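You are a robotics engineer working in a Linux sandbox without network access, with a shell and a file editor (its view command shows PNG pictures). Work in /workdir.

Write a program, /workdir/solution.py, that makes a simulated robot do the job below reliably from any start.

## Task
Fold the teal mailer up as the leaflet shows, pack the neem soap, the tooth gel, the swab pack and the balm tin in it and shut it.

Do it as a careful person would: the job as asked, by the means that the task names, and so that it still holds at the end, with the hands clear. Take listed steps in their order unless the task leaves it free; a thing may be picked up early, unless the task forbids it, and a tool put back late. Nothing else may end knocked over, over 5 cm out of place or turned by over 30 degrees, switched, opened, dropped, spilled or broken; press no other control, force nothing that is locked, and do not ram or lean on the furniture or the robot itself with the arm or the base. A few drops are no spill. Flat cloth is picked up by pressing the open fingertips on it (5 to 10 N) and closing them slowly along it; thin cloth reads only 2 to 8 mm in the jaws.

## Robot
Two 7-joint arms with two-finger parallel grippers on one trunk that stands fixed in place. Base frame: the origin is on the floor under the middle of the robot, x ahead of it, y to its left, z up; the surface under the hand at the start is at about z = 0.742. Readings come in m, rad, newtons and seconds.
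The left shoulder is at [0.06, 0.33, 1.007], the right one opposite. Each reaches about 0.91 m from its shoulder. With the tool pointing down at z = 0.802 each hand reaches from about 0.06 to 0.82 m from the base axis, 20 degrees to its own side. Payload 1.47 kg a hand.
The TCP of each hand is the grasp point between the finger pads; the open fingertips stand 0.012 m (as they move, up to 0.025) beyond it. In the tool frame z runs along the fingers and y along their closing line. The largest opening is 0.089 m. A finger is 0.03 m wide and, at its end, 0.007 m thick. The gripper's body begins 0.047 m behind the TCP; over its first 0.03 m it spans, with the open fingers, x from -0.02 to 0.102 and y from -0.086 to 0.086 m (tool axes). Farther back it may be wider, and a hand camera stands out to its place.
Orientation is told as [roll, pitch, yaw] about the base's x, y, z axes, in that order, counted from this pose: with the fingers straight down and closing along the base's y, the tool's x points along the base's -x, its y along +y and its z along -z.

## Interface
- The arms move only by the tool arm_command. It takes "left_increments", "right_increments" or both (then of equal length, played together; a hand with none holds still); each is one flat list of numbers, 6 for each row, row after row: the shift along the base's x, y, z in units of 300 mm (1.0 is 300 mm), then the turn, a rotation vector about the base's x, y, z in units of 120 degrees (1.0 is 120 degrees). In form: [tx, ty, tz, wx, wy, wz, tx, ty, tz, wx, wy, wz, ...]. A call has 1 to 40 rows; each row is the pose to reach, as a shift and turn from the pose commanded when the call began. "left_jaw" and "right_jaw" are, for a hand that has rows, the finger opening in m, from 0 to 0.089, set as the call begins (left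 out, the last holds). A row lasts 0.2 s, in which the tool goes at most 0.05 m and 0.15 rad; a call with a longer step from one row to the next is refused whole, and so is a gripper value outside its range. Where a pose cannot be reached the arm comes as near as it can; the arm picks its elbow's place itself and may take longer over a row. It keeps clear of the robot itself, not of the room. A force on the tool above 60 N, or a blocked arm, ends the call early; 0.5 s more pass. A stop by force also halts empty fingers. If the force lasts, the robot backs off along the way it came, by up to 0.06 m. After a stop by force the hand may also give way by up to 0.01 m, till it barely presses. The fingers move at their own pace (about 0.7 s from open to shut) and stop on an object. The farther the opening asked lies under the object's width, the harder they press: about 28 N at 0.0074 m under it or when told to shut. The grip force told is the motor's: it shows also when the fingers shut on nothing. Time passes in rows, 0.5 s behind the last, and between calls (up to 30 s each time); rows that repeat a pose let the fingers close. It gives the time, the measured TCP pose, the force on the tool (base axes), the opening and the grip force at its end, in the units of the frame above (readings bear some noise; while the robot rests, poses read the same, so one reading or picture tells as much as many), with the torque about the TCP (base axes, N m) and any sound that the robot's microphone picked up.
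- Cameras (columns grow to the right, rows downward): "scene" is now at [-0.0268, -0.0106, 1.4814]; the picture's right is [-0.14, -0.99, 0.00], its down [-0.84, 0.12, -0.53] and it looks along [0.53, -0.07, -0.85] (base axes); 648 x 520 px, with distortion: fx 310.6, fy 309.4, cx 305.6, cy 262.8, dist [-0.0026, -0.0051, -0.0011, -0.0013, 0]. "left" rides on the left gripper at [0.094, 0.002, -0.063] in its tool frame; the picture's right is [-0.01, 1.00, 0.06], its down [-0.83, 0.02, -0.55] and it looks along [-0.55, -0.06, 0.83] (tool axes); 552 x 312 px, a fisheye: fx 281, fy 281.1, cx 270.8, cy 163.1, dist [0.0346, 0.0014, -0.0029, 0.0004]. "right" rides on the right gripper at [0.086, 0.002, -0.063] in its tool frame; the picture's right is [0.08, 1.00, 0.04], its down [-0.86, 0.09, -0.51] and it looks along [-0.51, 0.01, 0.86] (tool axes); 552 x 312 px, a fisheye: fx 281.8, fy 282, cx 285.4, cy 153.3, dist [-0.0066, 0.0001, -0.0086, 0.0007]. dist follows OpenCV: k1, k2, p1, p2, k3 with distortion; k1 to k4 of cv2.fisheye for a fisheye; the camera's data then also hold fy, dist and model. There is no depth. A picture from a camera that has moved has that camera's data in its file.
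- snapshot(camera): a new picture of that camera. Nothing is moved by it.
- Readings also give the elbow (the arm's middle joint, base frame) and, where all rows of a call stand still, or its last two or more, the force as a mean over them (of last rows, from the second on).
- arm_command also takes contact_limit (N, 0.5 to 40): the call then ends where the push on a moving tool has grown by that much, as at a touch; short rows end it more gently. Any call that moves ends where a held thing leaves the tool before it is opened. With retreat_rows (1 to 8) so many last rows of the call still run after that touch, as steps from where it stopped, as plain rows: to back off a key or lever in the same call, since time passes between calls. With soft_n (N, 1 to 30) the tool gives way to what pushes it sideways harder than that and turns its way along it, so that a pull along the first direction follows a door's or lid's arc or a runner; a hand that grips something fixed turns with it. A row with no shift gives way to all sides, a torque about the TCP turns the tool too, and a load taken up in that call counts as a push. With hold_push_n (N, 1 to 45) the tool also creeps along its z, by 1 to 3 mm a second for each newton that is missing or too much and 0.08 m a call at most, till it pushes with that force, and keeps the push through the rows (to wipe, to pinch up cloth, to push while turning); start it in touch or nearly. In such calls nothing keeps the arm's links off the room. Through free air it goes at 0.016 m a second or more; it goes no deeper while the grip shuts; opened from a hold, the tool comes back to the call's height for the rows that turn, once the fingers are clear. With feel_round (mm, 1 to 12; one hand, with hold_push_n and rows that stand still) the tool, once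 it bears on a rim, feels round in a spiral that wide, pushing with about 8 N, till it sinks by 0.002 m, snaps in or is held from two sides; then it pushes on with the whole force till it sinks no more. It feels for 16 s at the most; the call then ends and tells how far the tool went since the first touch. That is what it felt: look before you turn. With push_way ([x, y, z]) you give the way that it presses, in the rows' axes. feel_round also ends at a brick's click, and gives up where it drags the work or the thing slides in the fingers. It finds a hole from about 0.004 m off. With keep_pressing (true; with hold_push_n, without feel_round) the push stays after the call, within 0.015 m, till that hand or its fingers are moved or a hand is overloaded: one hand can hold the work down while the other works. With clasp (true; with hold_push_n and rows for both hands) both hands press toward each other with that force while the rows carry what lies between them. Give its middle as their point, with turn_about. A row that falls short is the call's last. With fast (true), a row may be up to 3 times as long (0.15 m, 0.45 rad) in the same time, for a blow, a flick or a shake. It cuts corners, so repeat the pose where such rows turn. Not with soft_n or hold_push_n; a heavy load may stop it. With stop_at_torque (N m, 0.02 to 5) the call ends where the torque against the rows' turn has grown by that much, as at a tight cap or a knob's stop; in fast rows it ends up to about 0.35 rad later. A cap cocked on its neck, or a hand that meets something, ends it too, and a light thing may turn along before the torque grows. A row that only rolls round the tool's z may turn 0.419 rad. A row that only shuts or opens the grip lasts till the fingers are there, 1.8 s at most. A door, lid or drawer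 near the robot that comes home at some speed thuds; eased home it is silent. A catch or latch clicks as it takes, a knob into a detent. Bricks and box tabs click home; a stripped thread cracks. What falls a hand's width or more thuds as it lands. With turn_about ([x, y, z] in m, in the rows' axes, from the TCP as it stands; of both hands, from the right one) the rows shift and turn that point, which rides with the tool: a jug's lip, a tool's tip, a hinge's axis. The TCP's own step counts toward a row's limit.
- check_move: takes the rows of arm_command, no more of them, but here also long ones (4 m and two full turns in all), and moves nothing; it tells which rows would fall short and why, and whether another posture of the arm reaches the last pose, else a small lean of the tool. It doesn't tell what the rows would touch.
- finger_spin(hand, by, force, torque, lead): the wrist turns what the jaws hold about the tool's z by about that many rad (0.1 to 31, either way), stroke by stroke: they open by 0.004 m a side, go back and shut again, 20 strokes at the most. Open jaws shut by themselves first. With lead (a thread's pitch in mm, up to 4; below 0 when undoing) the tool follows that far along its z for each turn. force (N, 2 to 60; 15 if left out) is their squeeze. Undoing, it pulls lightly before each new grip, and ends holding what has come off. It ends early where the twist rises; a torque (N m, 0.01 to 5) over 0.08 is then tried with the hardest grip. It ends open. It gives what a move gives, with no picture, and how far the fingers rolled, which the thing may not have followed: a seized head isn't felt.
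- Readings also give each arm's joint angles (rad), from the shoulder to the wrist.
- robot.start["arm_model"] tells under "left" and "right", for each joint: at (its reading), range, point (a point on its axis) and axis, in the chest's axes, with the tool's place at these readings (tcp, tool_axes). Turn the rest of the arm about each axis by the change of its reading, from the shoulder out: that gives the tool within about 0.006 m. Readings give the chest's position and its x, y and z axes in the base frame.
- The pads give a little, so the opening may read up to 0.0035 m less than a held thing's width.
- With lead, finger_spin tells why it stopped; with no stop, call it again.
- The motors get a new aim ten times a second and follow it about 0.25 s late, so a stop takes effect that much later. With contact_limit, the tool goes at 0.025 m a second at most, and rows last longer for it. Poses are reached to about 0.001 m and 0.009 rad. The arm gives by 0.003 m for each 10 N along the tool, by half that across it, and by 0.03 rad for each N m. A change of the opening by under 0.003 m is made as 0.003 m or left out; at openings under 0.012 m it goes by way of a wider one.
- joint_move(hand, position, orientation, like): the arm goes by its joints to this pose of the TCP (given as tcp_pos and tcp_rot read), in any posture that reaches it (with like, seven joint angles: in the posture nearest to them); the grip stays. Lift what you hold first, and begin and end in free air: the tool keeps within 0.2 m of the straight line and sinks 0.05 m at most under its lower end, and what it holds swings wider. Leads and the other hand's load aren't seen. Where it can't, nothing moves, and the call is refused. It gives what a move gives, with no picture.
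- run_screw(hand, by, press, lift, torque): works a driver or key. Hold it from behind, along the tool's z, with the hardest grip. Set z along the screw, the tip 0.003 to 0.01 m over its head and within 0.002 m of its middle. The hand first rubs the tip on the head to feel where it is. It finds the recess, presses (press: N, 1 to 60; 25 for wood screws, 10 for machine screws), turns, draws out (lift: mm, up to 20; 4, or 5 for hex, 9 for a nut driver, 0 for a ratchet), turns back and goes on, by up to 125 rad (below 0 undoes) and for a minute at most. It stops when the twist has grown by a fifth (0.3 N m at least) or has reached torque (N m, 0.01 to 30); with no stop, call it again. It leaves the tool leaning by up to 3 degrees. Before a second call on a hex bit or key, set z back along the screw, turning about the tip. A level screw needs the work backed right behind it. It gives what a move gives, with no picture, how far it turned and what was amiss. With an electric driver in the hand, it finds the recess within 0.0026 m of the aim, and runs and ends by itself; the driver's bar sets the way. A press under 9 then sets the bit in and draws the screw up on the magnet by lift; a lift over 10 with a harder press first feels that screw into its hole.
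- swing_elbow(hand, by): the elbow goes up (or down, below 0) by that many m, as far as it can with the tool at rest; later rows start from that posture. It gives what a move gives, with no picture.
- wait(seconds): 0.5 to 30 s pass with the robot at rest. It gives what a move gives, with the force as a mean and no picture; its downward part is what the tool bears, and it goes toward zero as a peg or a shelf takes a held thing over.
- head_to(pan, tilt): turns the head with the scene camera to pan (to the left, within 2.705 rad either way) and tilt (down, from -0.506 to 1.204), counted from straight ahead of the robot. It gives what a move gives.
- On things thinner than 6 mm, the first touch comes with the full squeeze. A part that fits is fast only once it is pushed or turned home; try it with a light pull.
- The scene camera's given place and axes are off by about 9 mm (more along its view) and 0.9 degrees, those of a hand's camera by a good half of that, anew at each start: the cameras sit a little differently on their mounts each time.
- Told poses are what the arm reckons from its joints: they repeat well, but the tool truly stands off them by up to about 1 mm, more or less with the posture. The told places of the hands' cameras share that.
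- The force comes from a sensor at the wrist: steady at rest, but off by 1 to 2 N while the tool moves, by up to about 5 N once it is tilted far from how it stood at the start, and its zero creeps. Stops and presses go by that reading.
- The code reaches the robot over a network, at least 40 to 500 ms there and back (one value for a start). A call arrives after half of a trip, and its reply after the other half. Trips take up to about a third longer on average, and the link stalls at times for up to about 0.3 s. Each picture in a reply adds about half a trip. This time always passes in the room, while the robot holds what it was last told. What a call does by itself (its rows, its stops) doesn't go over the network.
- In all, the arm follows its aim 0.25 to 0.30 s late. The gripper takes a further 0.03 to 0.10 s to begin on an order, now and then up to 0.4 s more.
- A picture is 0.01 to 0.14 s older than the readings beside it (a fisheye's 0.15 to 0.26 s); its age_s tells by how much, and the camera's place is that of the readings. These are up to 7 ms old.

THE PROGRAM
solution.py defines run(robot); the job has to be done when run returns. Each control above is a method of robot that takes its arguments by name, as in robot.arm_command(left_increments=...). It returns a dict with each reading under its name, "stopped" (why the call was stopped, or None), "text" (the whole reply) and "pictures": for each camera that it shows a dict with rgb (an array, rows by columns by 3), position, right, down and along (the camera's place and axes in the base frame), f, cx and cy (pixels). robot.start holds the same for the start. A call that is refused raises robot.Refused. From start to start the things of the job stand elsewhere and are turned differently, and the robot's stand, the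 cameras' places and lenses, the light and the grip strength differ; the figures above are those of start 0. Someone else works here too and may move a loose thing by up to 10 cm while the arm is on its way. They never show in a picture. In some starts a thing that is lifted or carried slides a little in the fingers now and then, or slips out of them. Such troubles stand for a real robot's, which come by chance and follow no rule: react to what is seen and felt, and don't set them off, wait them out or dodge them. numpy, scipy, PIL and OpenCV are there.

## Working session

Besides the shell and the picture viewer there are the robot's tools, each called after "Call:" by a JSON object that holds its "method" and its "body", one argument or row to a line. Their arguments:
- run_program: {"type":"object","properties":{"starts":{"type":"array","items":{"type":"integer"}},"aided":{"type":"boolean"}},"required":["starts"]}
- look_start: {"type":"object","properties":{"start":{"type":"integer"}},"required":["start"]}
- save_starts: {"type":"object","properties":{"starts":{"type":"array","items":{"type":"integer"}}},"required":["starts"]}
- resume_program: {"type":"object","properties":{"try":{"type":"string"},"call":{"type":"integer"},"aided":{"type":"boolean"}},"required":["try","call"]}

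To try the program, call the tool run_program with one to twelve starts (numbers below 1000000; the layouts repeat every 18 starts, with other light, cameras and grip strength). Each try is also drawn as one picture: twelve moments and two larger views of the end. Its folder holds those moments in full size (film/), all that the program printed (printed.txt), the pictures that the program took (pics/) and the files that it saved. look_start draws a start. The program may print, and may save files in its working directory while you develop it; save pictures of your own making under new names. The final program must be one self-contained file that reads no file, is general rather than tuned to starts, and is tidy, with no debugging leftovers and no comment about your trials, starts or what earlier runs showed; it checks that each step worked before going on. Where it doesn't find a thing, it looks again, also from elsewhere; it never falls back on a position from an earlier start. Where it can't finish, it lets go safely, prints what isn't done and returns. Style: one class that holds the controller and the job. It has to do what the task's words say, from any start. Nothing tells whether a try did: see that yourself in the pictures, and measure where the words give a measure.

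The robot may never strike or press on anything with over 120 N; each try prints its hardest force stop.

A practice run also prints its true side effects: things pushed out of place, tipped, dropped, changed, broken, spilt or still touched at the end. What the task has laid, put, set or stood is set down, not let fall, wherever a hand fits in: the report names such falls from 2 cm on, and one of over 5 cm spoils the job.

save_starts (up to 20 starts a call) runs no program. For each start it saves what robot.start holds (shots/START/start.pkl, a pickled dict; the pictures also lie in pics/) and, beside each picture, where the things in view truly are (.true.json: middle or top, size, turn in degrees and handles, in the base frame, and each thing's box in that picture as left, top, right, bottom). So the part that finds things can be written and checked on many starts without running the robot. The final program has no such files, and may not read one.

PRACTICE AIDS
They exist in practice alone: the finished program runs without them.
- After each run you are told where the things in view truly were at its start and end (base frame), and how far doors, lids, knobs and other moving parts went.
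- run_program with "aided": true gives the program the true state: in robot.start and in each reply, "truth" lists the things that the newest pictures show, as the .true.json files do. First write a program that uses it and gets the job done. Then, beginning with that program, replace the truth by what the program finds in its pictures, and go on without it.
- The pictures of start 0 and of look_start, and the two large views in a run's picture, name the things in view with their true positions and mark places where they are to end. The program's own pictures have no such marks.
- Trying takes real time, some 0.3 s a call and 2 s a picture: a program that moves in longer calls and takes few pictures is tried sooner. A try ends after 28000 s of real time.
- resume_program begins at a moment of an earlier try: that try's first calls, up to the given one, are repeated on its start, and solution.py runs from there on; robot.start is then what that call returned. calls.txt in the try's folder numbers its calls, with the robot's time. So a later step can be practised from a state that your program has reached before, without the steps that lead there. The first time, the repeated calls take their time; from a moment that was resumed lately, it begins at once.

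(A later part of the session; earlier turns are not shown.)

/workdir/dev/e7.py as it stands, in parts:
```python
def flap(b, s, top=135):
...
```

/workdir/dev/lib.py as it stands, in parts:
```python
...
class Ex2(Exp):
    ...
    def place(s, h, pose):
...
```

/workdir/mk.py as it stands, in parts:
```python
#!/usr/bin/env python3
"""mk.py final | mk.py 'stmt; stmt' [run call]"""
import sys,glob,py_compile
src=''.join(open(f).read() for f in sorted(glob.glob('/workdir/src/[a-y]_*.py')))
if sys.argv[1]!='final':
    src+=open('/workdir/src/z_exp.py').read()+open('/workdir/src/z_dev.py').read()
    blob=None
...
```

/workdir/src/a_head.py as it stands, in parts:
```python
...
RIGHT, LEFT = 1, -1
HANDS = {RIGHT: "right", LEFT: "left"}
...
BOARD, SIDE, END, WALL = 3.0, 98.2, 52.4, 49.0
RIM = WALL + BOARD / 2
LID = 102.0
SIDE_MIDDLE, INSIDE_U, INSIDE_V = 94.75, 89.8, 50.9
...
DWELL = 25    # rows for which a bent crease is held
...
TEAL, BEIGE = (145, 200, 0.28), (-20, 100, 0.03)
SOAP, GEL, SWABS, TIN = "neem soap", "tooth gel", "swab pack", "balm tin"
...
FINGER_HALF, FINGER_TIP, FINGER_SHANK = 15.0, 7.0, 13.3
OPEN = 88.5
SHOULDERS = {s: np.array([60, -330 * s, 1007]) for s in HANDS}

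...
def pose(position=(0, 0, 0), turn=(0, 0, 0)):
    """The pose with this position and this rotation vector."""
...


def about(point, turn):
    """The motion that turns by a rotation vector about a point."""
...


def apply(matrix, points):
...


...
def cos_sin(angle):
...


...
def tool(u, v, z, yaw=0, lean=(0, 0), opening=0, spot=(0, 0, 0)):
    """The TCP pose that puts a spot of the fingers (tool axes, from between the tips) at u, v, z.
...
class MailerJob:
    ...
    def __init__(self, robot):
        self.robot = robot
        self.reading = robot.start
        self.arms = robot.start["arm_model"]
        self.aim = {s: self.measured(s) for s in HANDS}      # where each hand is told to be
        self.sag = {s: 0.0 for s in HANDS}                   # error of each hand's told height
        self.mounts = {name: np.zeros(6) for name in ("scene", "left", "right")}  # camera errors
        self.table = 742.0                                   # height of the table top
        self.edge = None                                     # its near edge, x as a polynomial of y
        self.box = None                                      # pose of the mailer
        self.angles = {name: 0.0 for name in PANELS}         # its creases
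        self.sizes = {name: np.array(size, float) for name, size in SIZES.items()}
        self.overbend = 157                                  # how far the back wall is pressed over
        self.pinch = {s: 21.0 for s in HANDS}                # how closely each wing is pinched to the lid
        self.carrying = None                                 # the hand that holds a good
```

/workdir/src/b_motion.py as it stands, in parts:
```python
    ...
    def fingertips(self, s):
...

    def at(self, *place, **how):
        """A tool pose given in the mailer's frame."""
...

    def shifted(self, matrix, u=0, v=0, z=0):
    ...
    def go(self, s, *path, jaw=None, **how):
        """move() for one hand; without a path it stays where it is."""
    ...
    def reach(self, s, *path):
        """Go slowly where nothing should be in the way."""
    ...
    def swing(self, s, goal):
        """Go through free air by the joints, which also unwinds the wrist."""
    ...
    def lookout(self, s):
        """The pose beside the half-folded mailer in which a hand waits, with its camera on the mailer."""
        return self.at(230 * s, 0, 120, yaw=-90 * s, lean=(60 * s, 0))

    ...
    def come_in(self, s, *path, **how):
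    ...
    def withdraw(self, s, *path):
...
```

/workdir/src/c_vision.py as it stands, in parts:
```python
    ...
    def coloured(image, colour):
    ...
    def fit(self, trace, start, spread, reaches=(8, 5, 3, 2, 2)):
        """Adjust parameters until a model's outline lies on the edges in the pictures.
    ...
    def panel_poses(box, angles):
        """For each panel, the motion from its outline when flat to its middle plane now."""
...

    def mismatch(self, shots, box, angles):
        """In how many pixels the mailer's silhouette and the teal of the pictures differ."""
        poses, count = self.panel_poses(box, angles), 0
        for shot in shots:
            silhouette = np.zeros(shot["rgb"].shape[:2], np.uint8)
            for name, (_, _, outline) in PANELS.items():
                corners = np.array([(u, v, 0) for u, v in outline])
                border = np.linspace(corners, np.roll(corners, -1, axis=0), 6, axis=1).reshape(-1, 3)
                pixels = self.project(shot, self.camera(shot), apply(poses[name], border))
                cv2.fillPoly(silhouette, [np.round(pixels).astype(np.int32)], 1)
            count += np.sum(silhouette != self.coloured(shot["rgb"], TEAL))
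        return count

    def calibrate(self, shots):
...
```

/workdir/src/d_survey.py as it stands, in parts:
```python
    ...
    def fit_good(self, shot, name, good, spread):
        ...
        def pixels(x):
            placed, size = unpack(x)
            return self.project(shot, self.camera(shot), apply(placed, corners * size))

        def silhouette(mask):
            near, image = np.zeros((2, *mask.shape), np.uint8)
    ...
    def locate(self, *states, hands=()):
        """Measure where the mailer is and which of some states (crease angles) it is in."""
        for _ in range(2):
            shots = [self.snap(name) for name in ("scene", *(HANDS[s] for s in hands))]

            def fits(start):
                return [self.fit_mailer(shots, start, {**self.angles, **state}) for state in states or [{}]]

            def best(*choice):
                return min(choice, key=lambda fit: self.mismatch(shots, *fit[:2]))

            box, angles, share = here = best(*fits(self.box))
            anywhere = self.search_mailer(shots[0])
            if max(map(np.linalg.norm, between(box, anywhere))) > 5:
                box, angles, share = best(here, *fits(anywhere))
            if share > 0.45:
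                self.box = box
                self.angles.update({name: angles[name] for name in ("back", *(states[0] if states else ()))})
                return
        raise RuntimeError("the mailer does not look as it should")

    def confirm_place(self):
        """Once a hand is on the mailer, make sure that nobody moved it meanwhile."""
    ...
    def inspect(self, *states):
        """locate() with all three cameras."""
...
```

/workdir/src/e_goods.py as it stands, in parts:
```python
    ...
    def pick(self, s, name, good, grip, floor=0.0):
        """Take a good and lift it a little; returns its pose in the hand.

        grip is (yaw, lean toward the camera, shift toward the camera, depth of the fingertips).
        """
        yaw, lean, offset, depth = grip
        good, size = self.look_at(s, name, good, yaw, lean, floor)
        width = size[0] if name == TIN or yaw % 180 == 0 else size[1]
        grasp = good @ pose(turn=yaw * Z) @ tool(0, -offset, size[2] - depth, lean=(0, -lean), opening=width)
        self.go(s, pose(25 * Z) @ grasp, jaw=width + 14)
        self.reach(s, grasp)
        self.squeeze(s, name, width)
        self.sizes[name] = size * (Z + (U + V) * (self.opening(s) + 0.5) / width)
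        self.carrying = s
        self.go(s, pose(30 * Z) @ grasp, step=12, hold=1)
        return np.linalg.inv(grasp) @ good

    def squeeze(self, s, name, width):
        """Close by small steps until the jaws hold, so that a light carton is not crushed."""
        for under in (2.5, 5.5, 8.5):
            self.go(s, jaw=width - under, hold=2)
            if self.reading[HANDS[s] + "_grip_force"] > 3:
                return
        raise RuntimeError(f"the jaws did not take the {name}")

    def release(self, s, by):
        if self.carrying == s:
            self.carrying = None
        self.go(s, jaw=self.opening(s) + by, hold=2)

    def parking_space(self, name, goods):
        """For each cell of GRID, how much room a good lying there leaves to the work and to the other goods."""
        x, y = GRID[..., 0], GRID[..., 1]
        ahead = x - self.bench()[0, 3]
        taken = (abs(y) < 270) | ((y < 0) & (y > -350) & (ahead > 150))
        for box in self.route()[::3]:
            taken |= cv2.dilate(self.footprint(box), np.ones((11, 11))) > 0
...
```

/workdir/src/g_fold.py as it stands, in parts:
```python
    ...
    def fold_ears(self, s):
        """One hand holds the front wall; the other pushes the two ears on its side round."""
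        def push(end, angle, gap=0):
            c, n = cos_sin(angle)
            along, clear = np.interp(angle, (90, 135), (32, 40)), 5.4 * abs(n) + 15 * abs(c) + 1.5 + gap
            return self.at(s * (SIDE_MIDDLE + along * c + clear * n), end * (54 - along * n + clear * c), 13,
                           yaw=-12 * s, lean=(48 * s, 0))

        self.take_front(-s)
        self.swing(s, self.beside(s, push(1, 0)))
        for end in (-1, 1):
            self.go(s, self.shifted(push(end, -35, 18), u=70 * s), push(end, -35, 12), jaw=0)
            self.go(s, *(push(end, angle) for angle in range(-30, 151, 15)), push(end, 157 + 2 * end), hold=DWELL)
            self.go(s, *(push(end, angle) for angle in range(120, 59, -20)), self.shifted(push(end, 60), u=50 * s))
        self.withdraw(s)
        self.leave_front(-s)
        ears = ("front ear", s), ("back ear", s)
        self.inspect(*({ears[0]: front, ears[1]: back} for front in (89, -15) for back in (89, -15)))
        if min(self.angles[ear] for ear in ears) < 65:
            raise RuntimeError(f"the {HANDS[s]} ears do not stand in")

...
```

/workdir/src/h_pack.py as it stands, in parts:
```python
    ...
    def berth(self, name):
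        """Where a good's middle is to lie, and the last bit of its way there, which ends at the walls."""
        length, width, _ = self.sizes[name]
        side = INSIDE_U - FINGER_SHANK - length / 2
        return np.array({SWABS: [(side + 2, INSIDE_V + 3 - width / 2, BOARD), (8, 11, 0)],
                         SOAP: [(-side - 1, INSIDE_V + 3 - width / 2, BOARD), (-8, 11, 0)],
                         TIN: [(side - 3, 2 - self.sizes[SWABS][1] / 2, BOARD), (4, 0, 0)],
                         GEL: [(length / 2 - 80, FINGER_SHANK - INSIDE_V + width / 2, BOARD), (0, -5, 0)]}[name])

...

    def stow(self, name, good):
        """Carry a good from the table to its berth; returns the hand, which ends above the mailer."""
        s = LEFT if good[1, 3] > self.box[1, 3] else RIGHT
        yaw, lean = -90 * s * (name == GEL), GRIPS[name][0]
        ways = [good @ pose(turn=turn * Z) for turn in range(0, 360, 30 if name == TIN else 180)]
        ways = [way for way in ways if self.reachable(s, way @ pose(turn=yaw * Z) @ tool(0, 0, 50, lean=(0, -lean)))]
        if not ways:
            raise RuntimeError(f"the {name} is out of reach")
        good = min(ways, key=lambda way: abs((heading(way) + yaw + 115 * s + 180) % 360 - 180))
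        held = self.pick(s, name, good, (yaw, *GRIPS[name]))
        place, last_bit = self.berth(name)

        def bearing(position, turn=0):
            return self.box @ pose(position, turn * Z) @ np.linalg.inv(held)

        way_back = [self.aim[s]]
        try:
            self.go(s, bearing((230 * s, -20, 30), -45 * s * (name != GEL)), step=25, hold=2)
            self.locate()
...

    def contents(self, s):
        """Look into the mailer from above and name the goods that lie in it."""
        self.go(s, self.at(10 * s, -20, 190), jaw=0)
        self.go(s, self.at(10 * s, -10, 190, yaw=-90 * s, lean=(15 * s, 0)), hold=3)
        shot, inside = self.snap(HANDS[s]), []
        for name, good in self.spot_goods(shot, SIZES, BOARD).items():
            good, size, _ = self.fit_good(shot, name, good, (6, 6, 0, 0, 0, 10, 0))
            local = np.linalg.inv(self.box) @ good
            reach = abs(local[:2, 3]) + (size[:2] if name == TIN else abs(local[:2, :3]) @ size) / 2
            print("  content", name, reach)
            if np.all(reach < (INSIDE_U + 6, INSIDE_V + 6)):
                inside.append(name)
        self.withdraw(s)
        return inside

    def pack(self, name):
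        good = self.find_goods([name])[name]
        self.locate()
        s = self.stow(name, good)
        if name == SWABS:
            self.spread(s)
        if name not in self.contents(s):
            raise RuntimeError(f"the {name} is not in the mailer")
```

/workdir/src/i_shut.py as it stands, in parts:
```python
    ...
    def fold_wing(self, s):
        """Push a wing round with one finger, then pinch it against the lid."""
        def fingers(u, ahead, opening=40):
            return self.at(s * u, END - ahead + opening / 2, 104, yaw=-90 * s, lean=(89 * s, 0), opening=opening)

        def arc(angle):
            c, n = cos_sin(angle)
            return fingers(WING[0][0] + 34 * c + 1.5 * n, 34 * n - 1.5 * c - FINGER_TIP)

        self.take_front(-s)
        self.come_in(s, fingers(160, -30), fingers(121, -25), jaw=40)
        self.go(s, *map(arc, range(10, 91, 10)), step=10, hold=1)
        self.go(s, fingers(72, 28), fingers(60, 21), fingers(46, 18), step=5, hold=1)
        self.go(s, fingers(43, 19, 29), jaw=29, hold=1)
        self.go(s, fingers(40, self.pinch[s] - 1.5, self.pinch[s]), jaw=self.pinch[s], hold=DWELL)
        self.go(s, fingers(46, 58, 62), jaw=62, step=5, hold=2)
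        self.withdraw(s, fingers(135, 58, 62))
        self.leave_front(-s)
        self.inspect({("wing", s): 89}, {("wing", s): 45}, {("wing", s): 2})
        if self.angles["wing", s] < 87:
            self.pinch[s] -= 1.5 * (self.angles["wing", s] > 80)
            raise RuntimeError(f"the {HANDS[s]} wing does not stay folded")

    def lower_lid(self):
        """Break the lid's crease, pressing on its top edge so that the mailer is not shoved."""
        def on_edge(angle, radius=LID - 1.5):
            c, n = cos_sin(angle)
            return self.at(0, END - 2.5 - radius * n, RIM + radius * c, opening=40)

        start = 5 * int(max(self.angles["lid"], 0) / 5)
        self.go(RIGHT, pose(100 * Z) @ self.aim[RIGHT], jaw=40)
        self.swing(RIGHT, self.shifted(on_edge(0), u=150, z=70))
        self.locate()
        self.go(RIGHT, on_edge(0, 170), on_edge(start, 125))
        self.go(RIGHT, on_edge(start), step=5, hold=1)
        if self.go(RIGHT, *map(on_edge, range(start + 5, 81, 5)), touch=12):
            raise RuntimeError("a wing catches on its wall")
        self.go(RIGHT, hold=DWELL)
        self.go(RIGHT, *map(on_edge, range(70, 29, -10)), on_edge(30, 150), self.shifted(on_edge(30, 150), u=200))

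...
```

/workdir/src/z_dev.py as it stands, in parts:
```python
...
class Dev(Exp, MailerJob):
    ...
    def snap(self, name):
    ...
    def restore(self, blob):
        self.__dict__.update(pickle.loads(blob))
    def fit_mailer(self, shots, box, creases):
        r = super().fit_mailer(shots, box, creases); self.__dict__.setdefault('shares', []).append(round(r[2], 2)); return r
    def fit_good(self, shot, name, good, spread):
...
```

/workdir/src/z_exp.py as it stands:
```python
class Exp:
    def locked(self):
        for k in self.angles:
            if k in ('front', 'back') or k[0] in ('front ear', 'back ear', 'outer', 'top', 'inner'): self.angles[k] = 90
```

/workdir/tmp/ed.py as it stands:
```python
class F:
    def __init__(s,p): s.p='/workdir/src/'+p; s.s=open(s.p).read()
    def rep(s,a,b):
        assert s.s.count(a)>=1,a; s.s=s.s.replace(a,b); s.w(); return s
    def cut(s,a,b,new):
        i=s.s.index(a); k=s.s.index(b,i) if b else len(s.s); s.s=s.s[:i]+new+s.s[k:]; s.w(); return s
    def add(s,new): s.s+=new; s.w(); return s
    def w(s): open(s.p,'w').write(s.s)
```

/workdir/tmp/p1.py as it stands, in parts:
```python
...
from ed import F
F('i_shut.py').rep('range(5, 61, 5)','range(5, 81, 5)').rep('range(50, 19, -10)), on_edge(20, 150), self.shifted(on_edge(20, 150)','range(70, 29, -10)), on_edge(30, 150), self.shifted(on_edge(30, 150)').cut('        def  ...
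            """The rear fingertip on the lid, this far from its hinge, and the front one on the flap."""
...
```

```bash
cd /workdir && cat > tmp/e1.py <<'E'
from ed import F
f=F('e_goods.py')
f.rep('''        self.squeeze(s, name, width)
        self.sizes[name] = size * (Z + (U + V) * (self.opening(s) + 0.5) / width)
''','''        self.sizes[name] = size * (Z + (U + V) * self.squeeze(s, name, width) / width)
''')
f.cut('''    def squeeze(''','''    def release(''','''    def squeeze(self, s, name, width):
        """Close by small steps until the jaws just hold, so that a light carton is not crushed; returns its width."""
        jaw = min(width + 6.5, OPEN - JAW_STEP)
        for _ in range(12):
            self.go(s, jaw=jaw, hold=2)
            force = self.reading[HANDS[s] + "_grip_force"]
            if self.opening(s) > jaw + 5 or self.opening(s) > jaw + 2.5 and force < 3.3:
                continue  # the jaws are still on their way
            if force > 3.3:
                return self.opening(s) + (0.35 * force if name in (SWABS, GEL) else 0.5)
            if jaw < width - 8:
                break
            if force > 1.3:
                self.go(s, jaw=jaw + JAW_STEP, hold=1)
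                jaw += JAW_STEP / 2
            jaw -= JAW_STEP
        raise RuntimeError(f"the jaws did not take the {name}")

''')
F('a_head.py').rep('''OPEN = 88.5
''','''OPEN, JAW_STEP = 88.5, 3.1  # the widest opening of the jaws and the least change of it
''')
F('b_motion.py').rep('lean=(60 * s, 0))','lean=(70 * s, 0))')
f=F('c_vision.py')
f.cut('''    def mismatch(''','''        for shot in shots:
            silhouette''','''    def misfit(self, shots, box, angles, share):
        """How badly a fit explains the pictures, by its outline and by the area where its silhouette and the teal differ."""
        poses, area = self.panel_poses(box, angles), 0
''')
f.rep('''            count += np.sum(silhouette != self.coloured(shot["rgb"], TEAL))
        return count
''','''            pixel = np.linalg.norm((shot["pose"] - self.box)[:3, 3]) / shot["f"]
            area += np.sum(silhouette != self.coloured(shot["rgb"], TEAL)) * pixel ** 2
        return area / len(shots) / 20000 - share
''')
f=F('d_survey.py')
f.rep('self.mismatch(shots, *fit[:2])','self.misfit(shots, *fit)')
f.rep('''                self.box = box
''','''                if hands:  # their cameras are nearer, so the head camera learns from them
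                    alone = self.fit_mailer(shots[:1], box, angles)[0]
                    self.mounts["scene"][:3] += np.clip((box - alone)[:3, 3], -1, 1) @ shots[0]["pose"][:3, :3]
                self.box = box
''')
f=F('g_fold.py')
f.rep('''            self.go(s, self.shifted(push(end, -35, 18), u=70 * s), push(end, -35, 12), jaw=0)
''','''            behind = self.shifted(push(end, -35, 18), v=25 * (end > 0))  # a back ear starts bent far back
            self.go(s, self.shifted(behind, u=70 * s), behind, jaw=0)
''')
f.rep("for back in (89, -15)))","for back in (89, -15, -38)))")
f=F('h_pack.py')
f.rep("SOAP: [(-side - 1, INSIDE_V + 3 - width / 2, BOARD), (-8, 11, 0)],","SOAP: [(-side - 1, INSIDE_V - 7 - self.sizes[SWABS][1], BOARD), (-8, 0, 0)],")
f.rep('''Where a good's middle is to lie, and''','''Where a good's middle is set down, and''')
f.cut('''    def stow(''','''        yaw, lean = -90''','''    def stow(self, s, name, good):
        """Carry a good from the table to its berth; the hand ends above the mailer."""
''')
f.cut('''        return s

    def spread''','''    def contents''','''
    def spread(self, s, place, start, end):
        """Push a good along by opening the jaws between it and a wall, which keeps the mailer from sliding."""
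        self.go(s, place(85, start), jaw=start, hold=1)
        self.reach(s, place(12, start))
        for opening in end - np.array([8, 0, 10]):
            self.go(s, place(11, opening), jaw=opening, hold=2)
        self.go(s, place(85, end - 10), step=20)

    def push_swabs_aside(self, s):
        """Leave just the room for the lid's wing between the swabs and their wall."""
        # The finger that let the swabs go has shown where that wall is.
        wall = apply(np.linalg.inv(self.box), self.fingertips(s))[0] + self.opening(s) / 2 + FINGER_SHANK
        self.box = self.shifted(self.box, u=wall - INSIDE_U - 3, v=3)
        gap = INSIDE_U + 81 - self.sizes[SWABS][0]
        self.spread(s, lambda z, opening: self.at(gap / 2 - INSIDE_U, 25, z, lean=(0, -17), opening=opening), gap - 55, gap - 30)

    def push_soap_back(self, s):
        u, (_, v, _) = self.berth(SOAP)[0, 0], self.berth(SOAP)[0] - self.sizes[SOAP] / 2
        self.spread(s, lambda z, opening: self.at(u, (v - INSIDE_V + 0.7 * opening) / 2, z, yaw=-90 * s, opening=opening),
                    0, 2 * INSIDE_V - self.sizes[SOAP][1] - 30)

''')
f.cut('''        s = self.stow(name, good)''','''            raise RuntimeError(f"the {name} is not in''','''        s = LEFT if good[1, 3] > self.box[1, 3] else RIGHT
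        if np.any(abs((np.linalg.inv(self.box) @ good)[:2, 3]) > (INSIDE_U, INSIDE_V)):
            self.stow(s, name, good)
            if name == SWABS:
                self.push_swabs_aside(s)
            if name == SOAP:
                self.push_soap_back(s)
        if name not in self.contents(s) and name not in self.contents(-s):
''')
f.rep('''        u, (_, v, _) = self.berth(SOAP)[0, 0], self.berth(SOAP)[0] - self.sizes[SOAP] / 2
''','''        """The soap was set down short of the back wall, so that the fingers kept clear of the swabs."""
        u, v, _ = self.berth(SOAP)[0] - self.sizes[SOAP] * V / 2
''')
f.rep('''        shot, inside = self.snap(HANDS[s]), []
''','''        shot, inside = self.snap(HANDS[s]), []
        self.box = self.fit_mailer([shot], self.box, self.angles)[0]
''')
f=F('i_shut.py')
f.cut('''        if self.angles["wing", s] < 87:''','''            raise''','''        if self.angles["wing", s] < 80:
''')
f.cut('''    def lower_lid''','','''    def on_lid(self, angle, radius=LID - 1.5):
        """The upright right hand on the lid when that is folded by this angle."""
        c, n = cos_sin(angle)
        return self.at(0, END - 2.5 - radius * n, RIM + radius * c, opening=40)

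    def over_lid(self):
        self.go(RIGHT, pose(100 * Z) @ self.aim[RIGHT], jaw=40)
        self.swing(RIGHT, self.shifted(self.on_lid(0, 170), u=150))
        self.locate()
        self.go(RIGHT, self.on_lid(0, 170))

    def lower_lid(self):
        """Break the lid's crease, pressing on its top edge so that the mailer is not shoved; False if a wing catches."""
        start = 5 * int(max(self.angles["lid"], 0) / 5)
        self.over_lid()
        self.go(RIGHT, self.on_lid(start, 125))
        self.go(RIGHT, self.on_lid(start), step=5, hold=1)
        free = not self.go(RIGHT, *map(self.on_lid, range(start + 5, 81, 5)), touch=12)
        if free:
            self.go(RIGHT, hold=DWELL)
            self.go(RIGHT, *map(self.on_lid, range(70, 29, -10)))
        self.go(RIGHT, self.on_lid(30, 150), self.shifted(self.on_lid(30, 150), u=200))
        return free

    def tuck_lid(self):
        """With the left hand behind the mailer, bend the flap in and steer it behind the front wall."""
        def backstop(u, gap, z):
            return self.at(u, END + gap, z, yaw=180, lean=(-18, 27), opening=56, spot=-FINGER_HALF * U)

        def over_crease(angle, along, lean=47.5, gap=0, opening=50):
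            """The rear fingertip on the lid, this far from its hinge, and the front one on the flap."""
            return (self.box @ about((0, END, RIM), max(angle, start) * U)
                    @ tool(0, END + 1.5 + gap, RIM + along, yaw=-90, lean=(0, lean), opening=opening, spot=opening / 2 * V))

        start = self.angles["lid"]
        self.come_in(LEFT, backstop(-160, 30, 60), backstop(0, 25, 40), jaw=56, step=25)
        self.go(LEFT, backstop(0, 1, 33), step=8, hold=1)
        self.swing(RIGHT, self.shifted(over_crease(start, 95, gap=8), u=200, z=50))
        self.confirm_place()
        self.go(RIGHT, self.shifted(over_crease(start, 95, gap=8), z=50), over_crease(start, 95, gap=8), jaw=50)
        self.go(RIGHT, over_crease(start, 74, gap=2), step=8, hold=1)
        self.go(RIGHT, over_crease(55, 66), over_crease(60, 56), over_crease(62, 51), over_crease(72, 51), step=3, hold=1)
        if self.opening(RIGHT) > 54:
            raise RuntimeError("the tuck flap catches on the front wall")
        self.go(RIGHT, over_crease(74, 51, 54), step=3, hold=1)
        self.go(RIGHT, over_crease(76, 51, 58, opening=58), jaw=58, hold=1)
        self.go(RIGHT, over_crease(80, 51, 80, opening=58), over_crease(89, 51, 98, opening=58), step=4, hold=DWELL)
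        self.withdraw(RIGHT, pose(90 * Z) @ self.aim[RIGHT])
        self.withdraw(LEFT, backstop(0, 25, 45), backstop(-160, 30, 60))

    def press_lid(self):
        self.over_lid()
        self.go(RIGHT, pose(65 * Z) @ self.on_lid(90, 76))
        self.go(RIGHT, pose(-12 * Z) @ self.on_lid(90, 76), step=3, touch=8)
        self.go(RIGHT, hold=DWELL)
        self.withdraw(RIGHT, pose(90 * Z) @ self.aim[RIGHT])

    def shut_lid(self):
        states = [{"lid": angle} for angle in (2, 30, 40, 48, 56, 72, 81, 89)]
        self.inspect(*states)
        if self.angles["lid"] < 38:
            if not self.lower_lid():
                self.inspect(*states)
                for s in HANDS if self.angles["lid"] < 12 else ():
                    self.pinch -= 0.75
                    self.fold_wing(s)
                raise RuntimeError("a wing caught on its wall")
            self.inspect(*states)
        if 38 <= self.angles["lid"] < 66:
            self.tuck_lid()
            self.inspect(*states)
        if self.angles["lid"] >= 66:
            self.press_lid()
            self.inspect(*states)
        if self.angles["lid"] < 86:
            raise RuntimeError("the lid does not stay shut")
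''')
f.rep('self.pinch[s]','self.pinch')
F('a_head.py').rep('''self.pinch = {s: 21.0 for s in HANDS}                # how closely each wing is''','''self.pinch = 21.0                                    # how closely the wings are''')
F('z_dev.py').rep('''        self.__dict__.update(pickle.loads(blob))
''','''        self.__dict__.update(pickle.loads(blob))
        if isinstance(self.pinch, dict): self.pinch = 21.0
''')
E
cd tmp && python3 e1.py && cd .. && ./mk.py 'part(15)' 056_start14 488
```

```text
(no output)
```

Call:
{"method": "resume_program", "body": {
  "try": "056_start14",
  "call": 488,
  "aided": true
}}

```text
start 14: the program ran to its end; ended at 1022 s after 57 calls; force stops 0; side effects: none; picture: runs/060_start14/film.png
truly, at the start (base frame, m): teal mailer middle [0.453, -0.065, 0.732], turned -63.0 degrees; neem soap middle [0.355, -0.4, 0.741], turned -89.0 degrees; teal mailer inside top [0.457, -0.063, 0.734], turned -63.0 degrees; tooth gel middle [0.536, 0.314, 0.741], turned -144.0 degrees; swab pack middle [0.545, -0.289, 0.74], turned 166.0 degrees; balm tin middle [0.349, 0.164, 0.739], turned 13.0 degrees; teal mailer left back ear middle [0.468, 0.074, 0.732], turned to 0.0 degrees (shut 90.0, open 0.0); teal mailer right front ear middle [0.439, -0.204, 0.732], turned to -0.0 degrees (shut 90.0, open 0.0); teal mailer left inner wall middle [0.373, 0.094, 0.732], turned to 0.0 degrees (shut 90.0, open 0.0); teal mailer left wall top middle [0.385, 0.07, 0.732], turned to 0.0 degrees (shut 90.0, open 0.0); teal mailer left outer wall middle [0.398, 0.045, 0.732], turned to -0.0 degrees (shut 90.0, open 0.0); teal mailer left lid wing middle [0.543, 0.098, 0.732], turned to 0.0 degrees (shut 90.0, open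 0.0); teal mailer right outer wall middle [0.509, -0.175, 0.732], turned to -0.0 degrees (shut 90.0, open 0.0); teal mailer right wall top middle [0.521, -0.199, 0.732], turned to 0.0 degrees (shut 90.0, open 0.0); teal mailer front wall middle [0.385, -0.099, 0.732], turned to -0.0 degrees (shut 90.0, open 0.0); teal mailer right inner wall middle [0.533, -0.224, 0.732], turned to 0.0 degrees (shut 90.0, open 0.0)
truly, at the end (base frame, m): teal mailer inside top [0.439, -0.003, 0.734], turned -89.0 degrees; teal mailer right wall top middle [0.436, -0.098, 0.781], turned to 92.3 degrees (shut 90.0, open 0.0); teal mailer left wall top middle [0.434, 0.092, 0.781], turned to 92.2 degrees (shut 90.0, open 0.0); teal mailer right outer wall middle [0.436, -0.101, 0.757], turned to 89.4 degrees (shut 90.0, open 0.0); teal mailer left outer wall middle [0.434, 0.096, 0.757], turned to 89.4 degrees (shut 90.0, open 0.0); teal mailer right inner wall middle [0.436, -0.094, 0.757], turned to 86.8 degrees (shut 90.0, open 0.0); teal mailer right lid wing middle [0.436, -0.09, 0.761], turned to 89.5 degrees (shut 90.0, open 0.0); teal mailer left inner wall middle [0.434, 0.089, 0.757], turned to 87.0 degrees (shut 90.0, open 0.0); teal mailer left lid wing middle [0.434, 0.085, 0.761], turned to 88.7 degrees (shut 90.0, open 0.0)
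truly, parts that move: teal mailer left back ear turns from 90 (shut) to 0 (open) degrees: 0 at the start, 0 to 0 on the way, 0 at the end; teal mailer right front ear turns from 90 (shut) to 0 (open) degrees: -0 at the start, -0 to 89.4 on the way, 89.4 at the end; teal mailer left inner wall turns from 90 (shut) to 0 (open) degrees: 0 at the start, 0 to 87 on the way, 87 at the end; teal mailer left wall top turns from 90 (shut) to 0 (open) degrees: 0 at the start, 0 to 92.2 on the way, 92.2 at the end; teal mailer left outer wall turns from 90 (shut) to 0 (open) degrees: -0 at the start, -0 to 89.4 on the way, 89.4 at the end; teal mailer left lid wing turns from 90 (shut) to 0 (open) degrees: 0 at the start, 0 to 88.7 on the way, 88.7 at the end; teal mailer right outer wall turns from 90 (shut) to 0 (open) degrees: -0 at the start, -0 to 89.4 on the way, 89.4 at the end; teal mailer right wall top turns from 90 (shut) to 0 (open) degrees: 0 at the start, 0 to 92.4 on the way, 92.3 at the end
```

```bash
cd /workdir && sed -i "s#s/:\[0-9\]+ / /'#s/:[0-9]+ / /; s, [0-9]+(/[0-9]+){2\\\\,},,'#" la && cat la && ./la | grep -v inspect | cut -c1-150
```

```text
#!/bin/bash
./lg "${1:-[0-9]}" ${2:-1} | sed -E 's/ M\[-?[0-2],-?[0-2],[123]\]y-?[01]t0//; s/:[0-9]+ / /; s, [0-9]+(/[0-9]+){2\,},,'
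runs/060_start14
  locate 494 [440.6  -3] 0.3 err [ 0.6 -0] 0.3 [90, -1] TUCK=81
495 over_lid R[230,-1,219]F[-2,-2,0]w40g0 
496 over_lid R[149,50,220]F[1,0,0]w40g0 
  locate 497 [440.7  -3] 0.3 86 err [ 0.7 -0] 0.3 [90] 
498 over_lid R[0,50,220]w40g0 BW=90 FW=90
499 lower_lid R[0,49,175]F[0,0,1]w40g0 
500 lower_lid R[0,50,153]F[2,-1,5]w40g0 TUCK=91
501 lower_lid R[0,-48,69]F[0,0,2]w40g0 LID=79 TUCK=78
502 lower_lid R[0,-48,68]F[1,0,1]w40g0 
503 lower_lid R[0,-0,137]F[1,0,0]w40g0 LID=47
504 lower_lid R[199,-25,180]F[1,0,0]w40g0 
  locate 510 [440.2  -3. ] 0.3 err [ 0.2 -0. ] 0.3 [90, 49] 
511 tuck_lid L[-233,6,130]w88g0 
512 tuck_lid L[1,90,32]w56g0 
513 tuck_lid L[1,67,27]F[0,2,2]w56g0 
514 tuck_lid R[199,-37,180]F[1,-1,0]w88g0 
  locate 515 [438.9  -3. ] 0.8 82 err [ 0.9 -0. ] -0.2 [90] 
516 tuck_lid R[0,-37,120]w50g0 
517 tuck_lid R[-0,-25,101]F[1,0,0]w50g0 
518 tuck_lid R[-0,-19,57]F[0,-3,1]w50g2 LID=72 TUCK=115
519 tuck_lid R[-0,-20,58]F[1,-1,2]w50g1 LID=70 TUCK=112
520 tuck_lid R[-0,-22,57]F[1,3,3]w59g1 FW=88 TUCK=109
521 tuck_lid R[-0,-26,59]F[2,0,4]w59g1 M[0,-4,1]y0t0 LID=85 TUCK=94
522 tuck_lid R[230,0,122]F[1,-1,0]w58g0 
523 tuck_lid L[-230,0,121]w56g0 
  locate 529 [435.2  -2] 0.6  [90, 84] 
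530 over_lid R[230,3,220]F[-1,-2,0]w40g0 
531 over_lid R[149,50,220]F[1,0,0]w40g0 
  locate 532 [435.7  -2] 0.6 87/87  [90] 
533 over_lid R[-0,49,219]F[1,-1,0]w40g0 
534 press_lid R[0,-26,115]F[1,-1,0]w40g0 
535 press_lid R[-0,-26,49]F[0,-1,1]w39g0 LID=92 TUCK=88 stopped in row 25 (right hand): the force on the tool change
536 press_lid R[0,-26,49]F[1,-1,1]w40g0 
537 press_lid R[230,0,119]F[1,-1,0]w40g0 
  locate 543 [435.7  -3. ] 0.6  [90, 87] 
## shut_lid call 543 t=1013
544 attempt R[396,-100,247]F[1,-1,0]w89g0 
545 attempt L[-404,-91,247]F[0,-1,0]w88g0 
## stand_back call 545 t=1022
The mailer is folded, packed and shut.
## part(15) call 545 t=1022
## end call 545 t=1022
```

```bash
cd /workdir && cat > tmp/e1.py <<'E'
from ed import F
f=F('i_shut.py')
f.rep('backstop(0, 1, 33)','backstop(0, 3, 33)')
f.rep('''        self.go(RIGHT, hold=DWELL)
        self.withdraw(RIGHT, pose(90 * Z) @ self.aim[RIGHT])
''','''        self.go(RIGHT, hold=DWELL)
        if self.fingertips(RIGHT)[2] > self.table + RIM + 4:
            raise RuntimeError("the lid does not go down all the way")
        self.withdraw(RIGHT, pose(90 * Z) @ self.aim[RIGHT])
''')
f.rep('''["lid"] < 86''','''["lid"] < 85''')
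E
cd tmp && python3 e1.py && cd .. && ./mk.py 'part()'
```

```text
(no output)
```

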